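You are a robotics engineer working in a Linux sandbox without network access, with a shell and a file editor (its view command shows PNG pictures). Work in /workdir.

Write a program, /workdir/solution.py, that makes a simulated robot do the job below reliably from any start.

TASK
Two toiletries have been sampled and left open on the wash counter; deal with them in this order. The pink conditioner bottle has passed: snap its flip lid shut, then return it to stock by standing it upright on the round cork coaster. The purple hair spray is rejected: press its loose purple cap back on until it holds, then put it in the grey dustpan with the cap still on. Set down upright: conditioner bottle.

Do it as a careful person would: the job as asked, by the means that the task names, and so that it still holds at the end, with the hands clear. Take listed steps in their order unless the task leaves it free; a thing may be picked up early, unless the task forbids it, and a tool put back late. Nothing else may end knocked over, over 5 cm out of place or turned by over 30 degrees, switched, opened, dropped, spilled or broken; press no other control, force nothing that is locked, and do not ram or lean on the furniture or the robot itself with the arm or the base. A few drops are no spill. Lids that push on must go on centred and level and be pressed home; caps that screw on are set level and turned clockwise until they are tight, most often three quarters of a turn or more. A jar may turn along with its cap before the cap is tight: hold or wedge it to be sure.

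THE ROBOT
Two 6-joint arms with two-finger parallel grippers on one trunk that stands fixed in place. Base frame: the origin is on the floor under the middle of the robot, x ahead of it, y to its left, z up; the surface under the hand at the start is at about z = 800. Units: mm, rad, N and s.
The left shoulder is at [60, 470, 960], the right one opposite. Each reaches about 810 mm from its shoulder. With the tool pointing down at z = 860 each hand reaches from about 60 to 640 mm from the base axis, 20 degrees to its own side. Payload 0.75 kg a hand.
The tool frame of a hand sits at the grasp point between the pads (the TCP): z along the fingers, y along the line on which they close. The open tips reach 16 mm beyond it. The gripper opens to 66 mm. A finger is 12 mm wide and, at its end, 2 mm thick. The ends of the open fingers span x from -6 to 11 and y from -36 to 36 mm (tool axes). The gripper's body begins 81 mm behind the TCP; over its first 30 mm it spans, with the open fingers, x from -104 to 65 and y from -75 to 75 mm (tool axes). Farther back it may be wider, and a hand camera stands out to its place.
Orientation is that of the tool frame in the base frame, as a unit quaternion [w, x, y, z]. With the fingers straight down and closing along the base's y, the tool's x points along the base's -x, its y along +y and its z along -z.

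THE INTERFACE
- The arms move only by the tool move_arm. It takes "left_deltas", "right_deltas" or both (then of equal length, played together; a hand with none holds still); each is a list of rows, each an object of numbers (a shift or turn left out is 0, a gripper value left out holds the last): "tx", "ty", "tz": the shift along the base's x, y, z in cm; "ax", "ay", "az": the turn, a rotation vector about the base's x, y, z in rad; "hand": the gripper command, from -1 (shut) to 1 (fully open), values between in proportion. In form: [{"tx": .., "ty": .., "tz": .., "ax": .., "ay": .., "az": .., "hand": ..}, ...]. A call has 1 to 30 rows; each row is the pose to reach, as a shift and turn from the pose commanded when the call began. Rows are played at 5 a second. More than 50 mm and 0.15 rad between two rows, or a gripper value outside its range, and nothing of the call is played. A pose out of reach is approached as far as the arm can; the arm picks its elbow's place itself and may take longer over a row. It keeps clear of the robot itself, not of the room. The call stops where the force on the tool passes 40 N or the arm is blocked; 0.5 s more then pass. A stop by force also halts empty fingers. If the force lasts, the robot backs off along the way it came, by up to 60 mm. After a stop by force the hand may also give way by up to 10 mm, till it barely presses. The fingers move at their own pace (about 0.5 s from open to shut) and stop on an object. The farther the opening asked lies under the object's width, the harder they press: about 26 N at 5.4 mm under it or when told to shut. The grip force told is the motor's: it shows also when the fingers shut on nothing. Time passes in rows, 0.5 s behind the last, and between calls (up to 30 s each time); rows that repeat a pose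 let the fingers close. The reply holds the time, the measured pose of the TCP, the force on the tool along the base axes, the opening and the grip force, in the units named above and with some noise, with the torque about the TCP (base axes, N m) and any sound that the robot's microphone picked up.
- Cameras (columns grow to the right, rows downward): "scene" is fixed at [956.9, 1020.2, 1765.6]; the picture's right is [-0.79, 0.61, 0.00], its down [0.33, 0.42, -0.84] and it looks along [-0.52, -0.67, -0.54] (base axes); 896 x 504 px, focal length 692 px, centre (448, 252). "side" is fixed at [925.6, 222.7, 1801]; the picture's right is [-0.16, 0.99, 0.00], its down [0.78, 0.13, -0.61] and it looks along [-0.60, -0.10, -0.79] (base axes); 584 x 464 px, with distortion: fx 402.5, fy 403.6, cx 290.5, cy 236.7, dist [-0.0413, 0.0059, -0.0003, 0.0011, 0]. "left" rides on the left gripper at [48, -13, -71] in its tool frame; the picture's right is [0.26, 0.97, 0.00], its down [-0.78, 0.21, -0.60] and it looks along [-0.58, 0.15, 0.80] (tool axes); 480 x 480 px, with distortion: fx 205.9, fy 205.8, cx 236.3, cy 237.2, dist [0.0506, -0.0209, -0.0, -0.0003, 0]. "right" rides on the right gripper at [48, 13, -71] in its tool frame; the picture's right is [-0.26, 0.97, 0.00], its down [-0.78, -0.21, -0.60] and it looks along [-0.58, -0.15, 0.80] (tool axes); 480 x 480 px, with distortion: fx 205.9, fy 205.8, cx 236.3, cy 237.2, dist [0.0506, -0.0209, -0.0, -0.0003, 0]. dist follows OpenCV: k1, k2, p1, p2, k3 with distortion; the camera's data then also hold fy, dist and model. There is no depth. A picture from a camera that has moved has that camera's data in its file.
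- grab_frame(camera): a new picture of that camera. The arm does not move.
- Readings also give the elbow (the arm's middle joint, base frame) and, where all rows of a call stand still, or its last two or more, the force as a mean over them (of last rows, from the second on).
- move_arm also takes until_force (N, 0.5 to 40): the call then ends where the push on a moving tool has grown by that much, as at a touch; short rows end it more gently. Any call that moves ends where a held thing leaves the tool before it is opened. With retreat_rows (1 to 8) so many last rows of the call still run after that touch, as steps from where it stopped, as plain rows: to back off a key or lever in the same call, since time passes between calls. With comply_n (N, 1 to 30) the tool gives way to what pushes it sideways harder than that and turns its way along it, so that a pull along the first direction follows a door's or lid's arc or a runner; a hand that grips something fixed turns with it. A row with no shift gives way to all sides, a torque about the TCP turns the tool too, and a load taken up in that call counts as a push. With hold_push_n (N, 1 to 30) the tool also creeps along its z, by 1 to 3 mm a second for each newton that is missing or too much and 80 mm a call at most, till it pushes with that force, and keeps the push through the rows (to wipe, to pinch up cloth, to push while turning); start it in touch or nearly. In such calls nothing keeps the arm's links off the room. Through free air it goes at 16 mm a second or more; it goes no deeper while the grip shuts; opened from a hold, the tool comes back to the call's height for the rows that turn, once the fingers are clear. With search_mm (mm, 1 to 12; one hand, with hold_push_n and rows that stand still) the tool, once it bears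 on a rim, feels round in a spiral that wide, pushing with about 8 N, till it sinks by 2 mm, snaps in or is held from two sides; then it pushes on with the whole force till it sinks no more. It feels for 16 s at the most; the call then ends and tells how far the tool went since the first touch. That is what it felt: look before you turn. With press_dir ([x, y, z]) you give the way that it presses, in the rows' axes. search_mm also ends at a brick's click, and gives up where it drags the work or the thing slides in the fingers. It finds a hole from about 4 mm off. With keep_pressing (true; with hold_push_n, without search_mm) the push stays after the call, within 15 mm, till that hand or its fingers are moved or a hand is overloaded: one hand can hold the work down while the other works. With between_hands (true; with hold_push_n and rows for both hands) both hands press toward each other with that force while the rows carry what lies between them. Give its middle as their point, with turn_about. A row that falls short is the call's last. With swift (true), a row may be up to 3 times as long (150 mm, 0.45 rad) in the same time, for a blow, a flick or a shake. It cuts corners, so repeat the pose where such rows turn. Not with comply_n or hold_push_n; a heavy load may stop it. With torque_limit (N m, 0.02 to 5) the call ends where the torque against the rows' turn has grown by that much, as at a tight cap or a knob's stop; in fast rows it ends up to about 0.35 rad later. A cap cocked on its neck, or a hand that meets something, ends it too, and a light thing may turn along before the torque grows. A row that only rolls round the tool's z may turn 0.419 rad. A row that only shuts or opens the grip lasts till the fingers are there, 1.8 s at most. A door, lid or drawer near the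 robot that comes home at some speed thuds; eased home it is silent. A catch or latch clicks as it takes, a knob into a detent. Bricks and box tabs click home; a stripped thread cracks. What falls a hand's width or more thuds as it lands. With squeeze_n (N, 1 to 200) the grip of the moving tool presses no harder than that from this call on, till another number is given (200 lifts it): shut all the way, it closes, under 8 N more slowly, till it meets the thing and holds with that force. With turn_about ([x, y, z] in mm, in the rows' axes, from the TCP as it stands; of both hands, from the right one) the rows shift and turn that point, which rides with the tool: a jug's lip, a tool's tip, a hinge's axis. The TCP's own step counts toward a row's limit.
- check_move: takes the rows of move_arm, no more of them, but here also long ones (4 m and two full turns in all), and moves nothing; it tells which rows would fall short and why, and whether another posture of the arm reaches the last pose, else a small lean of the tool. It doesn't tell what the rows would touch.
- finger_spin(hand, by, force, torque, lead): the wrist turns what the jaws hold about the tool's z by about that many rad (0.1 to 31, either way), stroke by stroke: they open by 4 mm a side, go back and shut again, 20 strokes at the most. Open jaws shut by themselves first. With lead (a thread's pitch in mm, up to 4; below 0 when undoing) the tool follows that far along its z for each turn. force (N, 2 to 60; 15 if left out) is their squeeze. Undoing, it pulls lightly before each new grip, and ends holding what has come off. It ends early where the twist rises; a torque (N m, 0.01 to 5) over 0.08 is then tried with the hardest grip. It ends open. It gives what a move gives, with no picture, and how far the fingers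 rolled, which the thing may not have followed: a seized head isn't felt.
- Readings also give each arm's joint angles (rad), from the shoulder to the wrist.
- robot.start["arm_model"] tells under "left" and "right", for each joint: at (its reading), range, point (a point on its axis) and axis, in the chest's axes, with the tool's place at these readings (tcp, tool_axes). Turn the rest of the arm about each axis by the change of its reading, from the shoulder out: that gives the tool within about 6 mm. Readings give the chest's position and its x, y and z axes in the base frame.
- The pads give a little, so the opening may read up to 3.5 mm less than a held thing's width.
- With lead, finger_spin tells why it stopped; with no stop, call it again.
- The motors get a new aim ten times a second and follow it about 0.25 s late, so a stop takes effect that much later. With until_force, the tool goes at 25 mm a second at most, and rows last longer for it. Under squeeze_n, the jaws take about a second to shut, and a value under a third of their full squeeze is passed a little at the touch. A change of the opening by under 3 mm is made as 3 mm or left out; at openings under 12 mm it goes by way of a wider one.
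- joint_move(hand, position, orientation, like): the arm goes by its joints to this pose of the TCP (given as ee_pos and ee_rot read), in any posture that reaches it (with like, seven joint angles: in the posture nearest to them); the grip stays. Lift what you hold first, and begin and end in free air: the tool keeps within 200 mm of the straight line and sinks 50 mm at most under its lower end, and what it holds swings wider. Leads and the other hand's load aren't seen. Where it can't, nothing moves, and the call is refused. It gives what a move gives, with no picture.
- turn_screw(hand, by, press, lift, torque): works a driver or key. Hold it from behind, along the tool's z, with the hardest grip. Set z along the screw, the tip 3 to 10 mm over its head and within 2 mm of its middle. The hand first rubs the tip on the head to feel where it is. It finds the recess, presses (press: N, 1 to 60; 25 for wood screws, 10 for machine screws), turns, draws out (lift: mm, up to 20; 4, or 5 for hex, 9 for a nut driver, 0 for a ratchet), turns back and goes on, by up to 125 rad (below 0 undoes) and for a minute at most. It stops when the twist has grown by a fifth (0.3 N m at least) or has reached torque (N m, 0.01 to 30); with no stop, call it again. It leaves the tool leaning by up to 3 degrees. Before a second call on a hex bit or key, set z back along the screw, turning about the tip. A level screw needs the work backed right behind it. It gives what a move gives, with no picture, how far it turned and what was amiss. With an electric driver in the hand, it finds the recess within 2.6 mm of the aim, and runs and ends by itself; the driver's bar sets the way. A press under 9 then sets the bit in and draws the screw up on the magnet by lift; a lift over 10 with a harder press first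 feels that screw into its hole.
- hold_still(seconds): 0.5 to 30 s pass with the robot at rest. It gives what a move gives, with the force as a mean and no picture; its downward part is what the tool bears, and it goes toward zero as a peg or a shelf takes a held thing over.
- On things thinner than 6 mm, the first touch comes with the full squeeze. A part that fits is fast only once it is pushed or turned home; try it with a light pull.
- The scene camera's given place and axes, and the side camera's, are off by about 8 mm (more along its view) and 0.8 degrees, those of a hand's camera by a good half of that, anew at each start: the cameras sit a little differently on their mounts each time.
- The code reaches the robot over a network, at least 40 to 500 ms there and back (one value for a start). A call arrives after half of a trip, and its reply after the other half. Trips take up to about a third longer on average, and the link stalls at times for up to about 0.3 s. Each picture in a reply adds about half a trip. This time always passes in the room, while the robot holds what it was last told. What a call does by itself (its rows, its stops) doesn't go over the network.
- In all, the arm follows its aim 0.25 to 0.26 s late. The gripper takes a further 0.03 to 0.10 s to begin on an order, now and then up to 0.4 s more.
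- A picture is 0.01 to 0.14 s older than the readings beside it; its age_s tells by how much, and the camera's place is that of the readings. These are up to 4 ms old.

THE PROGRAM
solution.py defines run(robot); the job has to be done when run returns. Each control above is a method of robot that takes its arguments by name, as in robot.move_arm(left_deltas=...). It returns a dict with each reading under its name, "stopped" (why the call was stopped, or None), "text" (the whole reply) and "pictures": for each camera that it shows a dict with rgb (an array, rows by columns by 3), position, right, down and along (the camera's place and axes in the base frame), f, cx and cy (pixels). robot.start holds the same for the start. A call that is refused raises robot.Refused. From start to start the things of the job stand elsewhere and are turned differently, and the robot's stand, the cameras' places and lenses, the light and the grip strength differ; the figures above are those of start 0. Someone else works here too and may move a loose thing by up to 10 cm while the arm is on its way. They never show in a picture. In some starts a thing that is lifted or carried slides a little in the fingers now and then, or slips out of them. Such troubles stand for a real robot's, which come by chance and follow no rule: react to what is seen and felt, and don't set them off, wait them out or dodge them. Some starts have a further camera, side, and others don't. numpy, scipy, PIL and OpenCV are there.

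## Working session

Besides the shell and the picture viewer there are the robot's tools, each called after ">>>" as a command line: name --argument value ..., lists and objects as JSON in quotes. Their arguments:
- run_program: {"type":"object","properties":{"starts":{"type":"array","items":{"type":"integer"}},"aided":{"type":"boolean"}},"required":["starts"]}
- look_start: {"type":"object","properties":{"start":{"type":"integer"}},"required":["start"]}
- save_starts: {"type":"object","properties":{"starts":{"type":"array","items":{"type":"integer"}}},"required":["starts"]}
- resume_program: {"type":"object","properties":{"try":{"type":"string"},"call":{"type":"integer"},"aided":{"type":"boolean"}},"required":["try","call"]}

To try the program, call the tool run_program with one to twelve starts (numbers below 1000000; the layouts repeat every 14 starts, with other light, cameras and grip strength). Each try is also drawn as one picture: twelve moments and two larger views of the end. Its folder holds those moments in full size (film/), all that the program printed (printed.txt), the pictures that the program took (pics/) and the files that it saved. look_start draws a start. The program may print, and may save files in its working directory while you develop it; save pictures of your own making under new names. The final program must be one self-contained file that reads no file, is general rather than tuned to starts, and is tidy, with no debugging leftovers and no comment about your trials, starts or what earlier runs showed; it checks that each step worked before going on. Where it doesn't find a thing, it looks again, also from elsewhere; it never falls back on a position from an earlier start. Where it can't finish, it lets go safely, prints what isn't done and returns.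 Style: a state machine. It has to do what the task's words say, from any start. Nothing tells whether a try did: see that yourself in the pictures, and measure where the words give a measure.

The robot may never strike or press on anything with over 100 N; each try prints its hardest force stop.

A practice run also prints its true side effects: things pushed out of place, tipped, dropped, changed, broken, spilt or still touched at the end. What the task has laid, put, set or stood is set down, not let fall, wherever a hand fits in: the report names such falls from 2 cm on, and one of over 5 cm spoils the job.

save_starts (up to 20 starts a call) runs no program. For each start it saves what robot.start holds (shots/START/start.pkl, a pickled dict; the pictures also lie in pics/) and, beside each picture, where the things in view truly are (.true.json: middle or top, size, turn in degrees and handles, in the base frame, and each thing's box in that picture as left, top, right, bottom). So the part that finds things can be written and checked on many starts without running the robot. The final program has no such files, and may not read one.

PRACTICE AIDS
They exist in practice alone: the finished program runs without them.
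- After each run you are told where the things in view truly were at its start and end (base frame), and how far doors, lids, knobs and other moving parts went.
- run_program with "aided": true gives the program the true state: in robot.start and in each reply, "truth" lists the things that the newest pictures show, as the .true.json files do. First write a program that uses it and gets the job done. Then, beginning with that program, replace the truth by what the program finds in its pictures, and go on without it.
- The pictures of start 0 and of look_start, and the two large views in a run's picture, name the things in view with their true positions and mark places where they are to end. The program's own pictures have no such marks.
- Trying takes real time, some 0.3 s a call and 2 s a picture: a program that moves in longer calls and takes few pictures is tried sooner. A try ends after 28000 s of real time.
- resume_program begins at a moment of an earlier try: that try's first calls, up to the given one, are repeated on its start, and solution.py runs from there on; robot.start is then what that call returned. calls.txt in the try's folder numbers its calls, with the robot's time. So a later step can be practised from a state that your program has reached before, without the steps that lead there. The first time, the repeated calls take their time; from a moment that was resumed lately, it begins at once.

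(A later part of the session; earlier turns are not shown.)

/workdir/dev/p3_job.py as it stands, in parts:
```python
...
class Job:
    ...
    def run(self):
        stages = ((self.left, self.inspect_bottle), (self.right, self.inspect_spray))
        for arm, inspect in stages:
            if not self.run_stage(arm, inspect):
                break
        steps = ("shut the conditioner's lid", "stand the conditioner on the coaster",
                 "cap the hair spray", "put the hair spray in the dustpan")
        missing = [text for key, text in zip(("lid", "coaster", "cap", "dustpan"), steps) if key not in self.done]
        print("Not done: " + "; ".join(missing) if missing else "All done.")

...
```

```bash
cd /workdir && cut -c1-215 runs/013_start0/printed.txt | sed -n '151,245p' | sed 's/conditioner //; s/  */ /g'; ls runs/013_start0
```

```text
inspect_bottle
 154 l move [-133. 59.4 119.4] to [ 244.2 237.8 1094.4] yaw -55 pitch 14 err [-1.9 -2.2 -5.6] [-0.1 1.2 -0.2] F [-2.1, 2.4, -7.5] op 66.0 t 181.7
 155 see bottle [360.2 99.4 808.5] yaw 175 lid 2.4 lean [-1.3 2.7] fit 0.77 col 0.88 true [360. 110. 903.] err [ 0.2 -10.6 3. ] tilt 0 yaw -4 lid -0.0
 156 l move [2.7 5.9 7.1] to [ 246.9 243.7 1101.5] yaw -49 pitch 15 err [-0.7 2. 1.5] [0.5 0.1 0.4] F [0.5, -3.6, -5.2] op 66.0 t 183.1
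 157 see coaster [353.3 108.3 802.6] yaw 0 lid 0.0 lean [-1.3 2.7] fit 0.86 col 0.99 true [351. 119. 803.] err [ 2.3 -10.7 2.6] tilt 0
 158 l move [ 65.2 226.9 42.9] to [ 312.1 470.6 1144.4] yaw -3 pitch 1 err [2.1 0.6 4.4] [-0. -1. -0.1] F [-8.7, -0.7, -10.6] op 66.0 t 186.3
inspect_spray
 159 r move [ 26.5 22.3 -77.8] to [ 313.8 -184.8 1097.9] yaw 47 pitch 14 err [ 0.4 -0.9 -2.1] [-0.6 0.2 -0.3] F [8.7, 11.8, 7.5] op 66.0 t 189.2
 mount right [ 0.7 1.6 -2.8] 0.84
 160 see dustpan [427.1 -65.4 794.5] yaw 90 lid 0.0 lean [0.3 2.1] fit 0.75 col 1.00 true [420. -70. 805.] err [ 7.1 4.6 -5.5] tilt None
 163 r move [ -44.5 -251.4 3.3] to [ 269.3 -436.2 1101.2] yaw 10 pitch 15 err [-0.5 0.8 1.2] [ 0.2 -0.3 0.4] F [7.4, 1.5, 7.3] op 66.0 t 193.2
 164 see hair spray [ 441.5 -370.4 798.1] yaw 0 lid 0.0 lean [1.8 1.4] fit 0.82 col 0.99 true [ 437. -367. 877.] err [ 4.5 -3.4 -1.9] tilt 0
 167 r move [-59. 45.3 -1. ] to [ 210.3 -390.9 1100.2] yaw 29 pitch 15 err [ 0.5 -1.2 0.2] [ 0.3 -0.3 0. ] F [7.3, 2.6, 7.7] op 66.0 t 195.4
 168 see purple cap [ 349. -275.8 799.1] yaw 0 lid 0.0 lean [1.8 1.4] fit 0.86 col 0.99 true [ 340. -280. 821.] err [ 9. 4.2 -0.4] tilt 0
take_cap
 170 r move [ 60.9 96.1 -197.7] to [ 271.2 -294.8 902.5] yaw 13 pitch 44 err [-2.3 -0.4 -1.4] [-0.2 0.7 -1.1] F [1.7, 1.5, 4.8] op 66.0 t 198.1
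 171 see purple cap [ 332.5 -262.1 799.2] yaw 0 lid 0.0 lean [1.8 1.4] fit 0.86 col 0.89 true [ 340. -280. 821.] err [-7.5 17.9 -0.3] tilt 0
 172 r move [-13.9 16.9 0.6] to [ 257.3 -277.9 903.1] yaw 15 pitch 45 err [ 0.3 2.9 -0.9] [-0.1 -0.2 1.3] F [-1.1, -11.2, -0.2] op 66.0 t 199.6
 173 see purple cap [ 332.4 -261.5 799.5] yaw 0 lid 0.0 lean [1.8 1.4] fit 0.86 col 0.95 true [ 340. -280. 821.] err [-7.6 18.5 -0. ] tilt 0
 174 r move [ 40.9 5.3 -41.1] to [ 298.2 -272.6 862. ] yaw 13 pitch 45 err [ 0.1 -2.6 0.2] [-0.1 -0.3 -0.5] F [-6.7, -7.4, 3.3] op 66.0 t 201.6
 175 see purple cap [ 331.3 -266.1 796.9] yaw 0 lid 0.0 lean [1.8 1.4] fit 0.83 col 0.80 true [ 340. -280. 821.] err [-8.7 13.9 -2.6] tilt 0
 176 r move [ 32.3 6.7 -39.4] to [ 330.5 -265.9 822.6] yaw 14 pitch 45 err [-0.8 0.2 -1.3] [ 0. 0.2 -0. ] F [-6.8, -6.4, 5.0] op 66.0 t 203.5
 177 see purple cap [ 331. -269.9 798. ] yaw 0 lid 0.0 lean [1.8 1.4] fit 0.66 col 0.56 true [ 340. -280. 821.] err [-9. 10.1 -1.5] tilt 0
 178 r move [ 1.4 -3.8 2.9] to [ 331.9 -269.7 825.5] yaw 14 pitch 45 err [0.9 0.2 0.5] [ 0.3 0.1 -0. ] F [3.7, 10.0, -9.9] op 66.0 t 204.8
 179 LOST purple cap [ 330.2 -270. 797.3] yaw 0 lid 0.0 lean [1.8 1.4] fit 0.69 col 0.27 true [ 340. -280. 821.] err [-9.8 10. -2.2] tilt 0
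setback: lost sight of the purple cap
 180 grip (66.0,) {} 66.0
 181 r move [-48.3 -11.6 50.2] to [ 283.1 -281.6 875.6] yaw 14 pitch 45 err [-0.3 0.6 0.7] [-0.1 -0.2 0.2] F [7.4, 9.2, -6.0] op 66.0 t 208.4
inspect_spray
 182 r move [ 31.9 89.2 223.6] to [ 315. -192.4 1099.2] yaw 48 pitch 15 err [ 2.2 -1.1 -0.8] [ 0.2 -0. -0.1] F [-8.5, -8.7, -10.0] op 66.0 t 211.2
 183 see dustpan [425.4 -65.1 794. ] yaw 90 lid 0.0 lean [0.4 2.4] fit 0.76 col 1.00 true [420. -70. 805.] err [ 5.4 4.9 -6. ] tilt None
 184 r move [ -38. -220. 2.9] to [ 277. -412.4 1102.1] yaw 15 pitch 15 err [0. 1. 2.1] [-0.1 0.1 0.2] F [7.8, 4.1, 6.3] op 66.0 t 213.9
 185 see hair spray [ 437.5 -371.4 799.1] yaw 0 lid 0.0 lean [1.4 2.1] fit 0.82 col 1.00 true [ 437. -367. 877.] err [ 0.5 -4.4 -0.9] tilt 0
 186 r move [-80.5 42.9 -1.7] to [ 196.5 -369.5 1100.4] yaw 37 pitch 15 err [-0.3 -0.5 0.4] [ 0.2 -0.1 0.1] F [5.7, 4.4, 6.4] op 66.0 t 215.9
 187 see purple cap [ 345.2 -274.5 798.2] yaw 0 lid 0.0 lean [1.4 2.1] fit 0.87 col 1.00 true [ 340. -280. 821.] err [ 5.2 5.5 -1.3] tilt 0
take_cap
 189 r move [ 71.7 74.2 -199.2] to [ 268.2 -295.3 901.2] yaw 13 pitch 44 err [-1.7 -1.4 -1.7] [-0.3 0.7 -0.8] F [1.4, 1.6, 5.4] op 66.0 t 218.6
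 190 see purple cap [ 331.7 -262.4 798.3] yaw 0 lid 0.0 lean [1.4 2.1] fit 0.86 col 0.89 true [ 340. -280. 821.] err [-8.3 17.6 -1.2] tilt 0
 191 r move [-11.3 16.4 0.8] to [ 256.9 -278.9 902. ] yaw 15 pitch 45 err [ 0.5 2.9 -1.1] [ 0.2 -0. 0.6] F [-1.5, -11.0, 1.8] op 66.0 t 220.1
 192 see purple cap [ 331.6 -262. 798.1] yaw 0 lid 0.0 lean [1.4 2.1] fit 0.86 col 0.94 true [ 340. -280. 821.] err [-8.4 18. -1.4] tilt 0
 193 r move [ 40.3 6.7 -41. ] to [ 297.2 -272.2 861. ] yaw 14 pitch 45 err [-0.1 -1.4 0.6] [-0.3 -0.6 -0.2] F [-6.1, -7.2, 4.7] op 66.0 t 222.0
 194 see purple cap [ 330.8 -266.3 796.4] yaw 0 lid 0.0 lean [1.4 2.1] fit 0.83 col 0.82 true [ 340. -280. 821.] err [-9.2 13.7 -3.1] tilt 0
 195 r move [ 32.8 5.9 -39. ] to [ 330. -266.3 822. ] yaw 15 pitch 44 err [-0.8 0. -1.4] [0.1 0.6 0.1] F [-5.9, -7.1, 6.8] op 66.0 t 224.0
 196 see purple cap [ 330.3 -269.9 797.4] yaw 0 lid 0.0 lean [1.4 2.1] fit 0.64 col 0.45 true [ 340. -280. 821.] err [-9.7 10.1 -2.1] tilt 0
 197 r move [ 0.8 -3.6 3.8] to [ 330.8 -269.9 825.8] yaw 14 pitch 45 err [0.5 0. 1.4] [ 0.3 -0.1 -0.2] F [7.6, 8.2, -8.8] op 66.0 t 225.2
 198 LOST purple cap [ 330.3 -270.5 797.8] yaw 0 lid 0.0 lean [1.4 2.1] fit 0.69 col 0.31 true [ 340. -280. 821.] err [-9.7 9.5 -1.7] tilt 0
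setback: lost sight of the purple cap
 199 grip (66.0,) {} 66.0
 200 r move [-47.9 -11.1 48.8] to [ 282.7 -281.6 874.6] yaw 15 pitch 46 err [ 0.1 1.3 -0.6] [ 0.2 -0.4 0.3] F [6.0, 8.4, -6.4] op 66.0 t 228.9
inspect_spray
 201 r move [ 31.3 89.6 224.1] to [ 314. -192. 1098.7] yaw 46 pitch 15 err [ 2.5 -0.7 -1.3] [-0.3 -0.3 -0.2] F [-8.4, -8.0, -8.7] op 66.0 t 231.5
 202 see dustpan [424.7 -63.3 795.8] yaw 90 lid 0.0 lean [0.6 2.2] fit 0.74 col 1.00 true [420. -70. 805.] err [ 4.7 6.7 -4.2] tilt None
 203 r move [ -41.3 -222.3 2.3] to [ 272.7 -414.3 1101. ] yaw 15 pitch 15 err [-0.3 0.1 1. ] [-0. -0.1 0.5] F [7.2, 2.7, 6.8] op 66.0 t 234.1
 204 see hair spray [ 440.3 -371.4 799. ] yaw 0 lid 0.0 lean [1.6 1.8] fit 0.83 col 0.98 true [ 437. -367. 877.] err [ 3.3 -4.4 -1. ] tilt 0
 205 r move [-76.4 44.5 1.1] to [ 196.3 -369.8 1102.1] yaw 38 pitch 15 err [-0.3 -1. 2.1] [ 0.5 0.1 -0.3] F [6.5, 2.9, 7.0] op 66.0 t 236.1
 206 see purple cap [ 347.9 -273.7 798.7] yaw 0 lid 0.0 lean [1.6 1.8] fit 0.87 col 1.00 true [ 340. -280. 821.] err [ 7.9 6.3 -0.8] tilt 0
take_cap
 208 r move [ 72.2 75.3 -198.9] to [ 268.5 -294.5 903.2] yaw 13 pitch 44 err [-4. -1.6 -0.3] [-0.5 0.6 -0.8] F [0.7, 2.3, 5.4] op 66.0 t 238.8
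 209 see purple cap [ 332. -262.3 798.6] yaw 0 lid 0.0 lean [1.6 1.8] fit 0.86 col 0.89 true [ 340. -280. 821.] err [-8. 17.7 -0.9] tilt 0
 210 r move [-11.1 16.2 0.1] to [ 257.4 -278.3 903.3] yaw 16 pitch 45 err [ 0.8 3.2 -0.1] [ 0.2 -0.4 1.2] F [-0.6, -10.7, -0.6] op 66.0 t 240.3
 211 see purple cap [ 331.9 -261.7 799.1] yaw 0 lid 0.0 lean [1.6 1.8] fit 0.86 col 0.94 true [ 340. -280. 821.] err [-8.1 18.3 -0.4] tilt 0
 212 r move [ 39.9 5.8 -42. ] to [ 297.3 -272.5 861.3] yaw 14 pitch 45 err [-0.3 -2.1 -0.2] [-0.1 -0.1 -0.4] F [-8.5, -7.1, 3.1] op 66.0 t 242.2
 213 see purple cap [ 331. -266. 796.5] yaw 0 lid 0.0 lean [1.6 1.8] fit 0.84 col 0.81 true [ 340. -280. 821.] err [-9. 14. -3.] tilt 0
 214 r move [ 34.3 6.6 -39.5] to [ 331.6 -265.9 821.8] yaw 14 pitch 44 err [ 0.6 0.1 -1.7] [-0.1 0.5 0. ] F [-5.7, -7.0, 6.9] op 66.0 t 244.1
 215 see purple cap [ 330.3 -269.7 797.9] yaw 0 lid 0.0 lean [1.6 1.8] fit 0.66 col 0.57 true [ 340. -280. 821.] err [-9.7 10.3 -1.6] tilt 0
 216 r move [ 0.3 -2.8 4.5] to [ 331.9 -268.7 826.3] yaw 15 pitch 45 err [1.6 1. 1.4] [ 0.2 -0.2 0.1] F [5.8, 9.8, -8.9] op 66.0 t 245.4
 217 LOST purple cap [ 330.6 -270.2 797.8] yaw 0 lid 0.0 lean [1.6 1.8] fit 0.68 col 0.29 true [ 340. -280. 821.] err [-9.4 9.8 -1.7] tilt 0
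setback: lost sight of the purple cap
 218 grip (66.0,) {} 66.0
 219 r move [-47.9 -11.8 48.4] to [ 283.9 -281. 874.8] yaw 15 pitch 46 err [ 0.2 0.7 -0.9] [ 0.2 -0.4 0. ] F [6.1, 9.3, -6.7] op 66.0 t 248.8
inspect_spray
 220 r move [ 30.1 90.6 225.6] to [ 314. -190.4 1100.4] yaw 47 pitch 15 err [ 2.8 -0.5 0.4] [-0.3 -0.1 -0.3] F [-8.9, -8.9, -8.5] op 66.0 t 251.5
 221 see dustpan [424.4 -65.8 793.1] yaw 90 lid 0.0 lean [0.2 2.4] fit 0.75 col 1.00 true [420. -70. 805.] err [ 4.4 4.2 -6.9] tilt None
 222 r move [ -38.5 -224.9 1.3] to [ 275.5 -415.3 1101.7] yaw 13 pitch 15 err [-0.2 -1.2 1.7] [-0.4 -0.4 0.1] F [7.8, 3.0, 6.4] op 66.0 t 254.1
 223 see hair spray [ 438. -371.7 798.6] yaw 0 lid 0.0 lean [1.5 2.1] fit 0.81 col 0.99 true [ 437. -367. 877.] err [ 1. -4.7 -1.4] tilt 0
 224 r move [-78.8 48.1 -0.1] to [ 196.7 -367.2 1101.6] yaw 39 pitch 15 err [0.1 1.6 1.6] [0.6 0.2 0.2] F [7.1, 4.6, 7.7] op 66.0 t 256.3
 225 see purple cap [ 346.4 -275.9 798.6] yaw 0 lid 0.0 lean [1.5 2.1] fit 0.87 col 1.00 true [ 340. -280. 821.] err [ 6.4 4.1 -0.9] tilt 0
take_cap
 227 r move [ 70.9 70.3 -200. ] to [ 267.6 -296.9 901.6] yaw 13 pitch 44 err [-3.4 -2. -1.7] [-0.4 0.6 -0.8] F [1.4, 1.8, 4.8] op 66.0 t 259.0
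 228 see purple cap [ 331.9 -261.9 797.9] yaw 0 lid 0.0 lean [1.5 2.1] fit 0.86 col 0.87 true [ 340. -280. 821.] err [-8.1 18.1 -1.6] tilt 0
 229 r move [-10.5 19.3 -0.4] to [ 257.1 -277.6 901.2] yaw 15 pitch 45 err [ 0.6 3.2 -1.5] [-0.2 -0.1 1. ] F [-0.9, -10.7, -0.7] op 66.0 t 260.5
 230 see purple cap [ 331.8 -262.1 798.4] yaw 0 lid 0.0 lean [1.5 2.1] fit 0.86 col 0.94 true [ 340. -280. 821.] err [-8.2 17.9 -1.1] tilt 0
 231 r move [ 42.5 5.9 -40.9] to [ 299.6 -271.7 860.3] yaw 14 pitch 45 err [ 2.1 -1. -0.5] [ 0.1 -0.4 -0.4] F [-6.6, -9.2, 3.2] op 66.0 t 262.6
 232 see purple cap [ 330.4 -266.7 796.6] yaw 0 lid 0.0 lean [1.5 2.1] fit 0.82 col 0.79 true [ 340. -280. 821.] err [-9.6 13.3 -2.9] tilt 0
 233 r move [ 30.5 4.4 -37.7] to [ 330.1 -267.3 822.6] yaw 14 pitch 45 err [-0.3 -0.6 -1. ] [-0.3 0.3 -0.1] F [-5.5, -5.2, 7.3] op 66.0 t 264.8
 234 see purple cap [ 330.1 -269.4 798. ] yaw 0 lid 0.0 lean [1.5 2.1] fit 0.65 col 0.41 true [ 340. -280. 821.] err [-9.9 10.6 -1.5] tilt 0
 235 grip (0,) {} 44.1
 236 r move [ 1.6 0.5 21.5] to [ 332.8 -265.6 844.2] yaw 15 pitch 45 err [1.6 0.5 1.5] [ 0.4 -0.4 0. ] F [-3.3, 0.0, -9.2] op 44.1 t 268.1
 237 held purple cap [ 331.3 -266.3 821.9] yaw 0 lid 0.0 lean [0.9 4.9] fit 0.74 col 0.51 in hand [16.2 -0.6 15.4] d [-2.5 2.5 -0.8] true [ 341. -277. 844.] err [-9.7 10.7 -0.6] tilt 1
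fit_cap
 239 r move [ 106.8 -108.9 163.6] to [ 439.6 -374.5 1007.8] yaw -5 pitch 42 err [-0. -2.9 -3.1] [-0.2 0.6 -0.3] F [-10.6, -3.9, -3.9] op 44.1 t 272.7
 240 held purple cap [ 439.4 -374.8 985. ] yaw -20 lid 0.0 lean [2.3 0.4] fit 0.76 col 0.46 in hand [15.7 -0.8 16.5] d [-0.5 -0.3 1.1] true [ 439. -382. 1002.] err [0.4 7.2 4.5] tilt 5
 240 see hair spray [ 435.2 -359.6 805.5] yaw 0 lid 0.0 lean [1.3 2.2] fit 0.75 col 1.00 true [ 437. -367. 877.] err [-1.8 7.4 5.5] tilt 0
 241 r move [-2.9 16.5 11.8] to [ 436.7 -358. 1019.6] yaw -4 pitch 43 err [1.3 1.3 1.3] [ 0.2 0. -0. ] F [3.0, -0.6, -6.7] op 44.1 t 274.5
 242 held purple cap [ 435.5 -358.2 997.5] yaw -20 lid 0.0 lean [-0.1 3.9] fit 0.75 col 0.61 in hand [15.6 -0.3 15.8] d [-0.1 0.5 -0.8] true [ 436. -366. 1013.] err [-0.5 7.8 6. ] tilt 4
calls.txt
film
film.png
log.pkl
pics
printed.txt
seen0.jpg
seen1.jpg
seen2.jpg
seen3.jpg
solution.py
```

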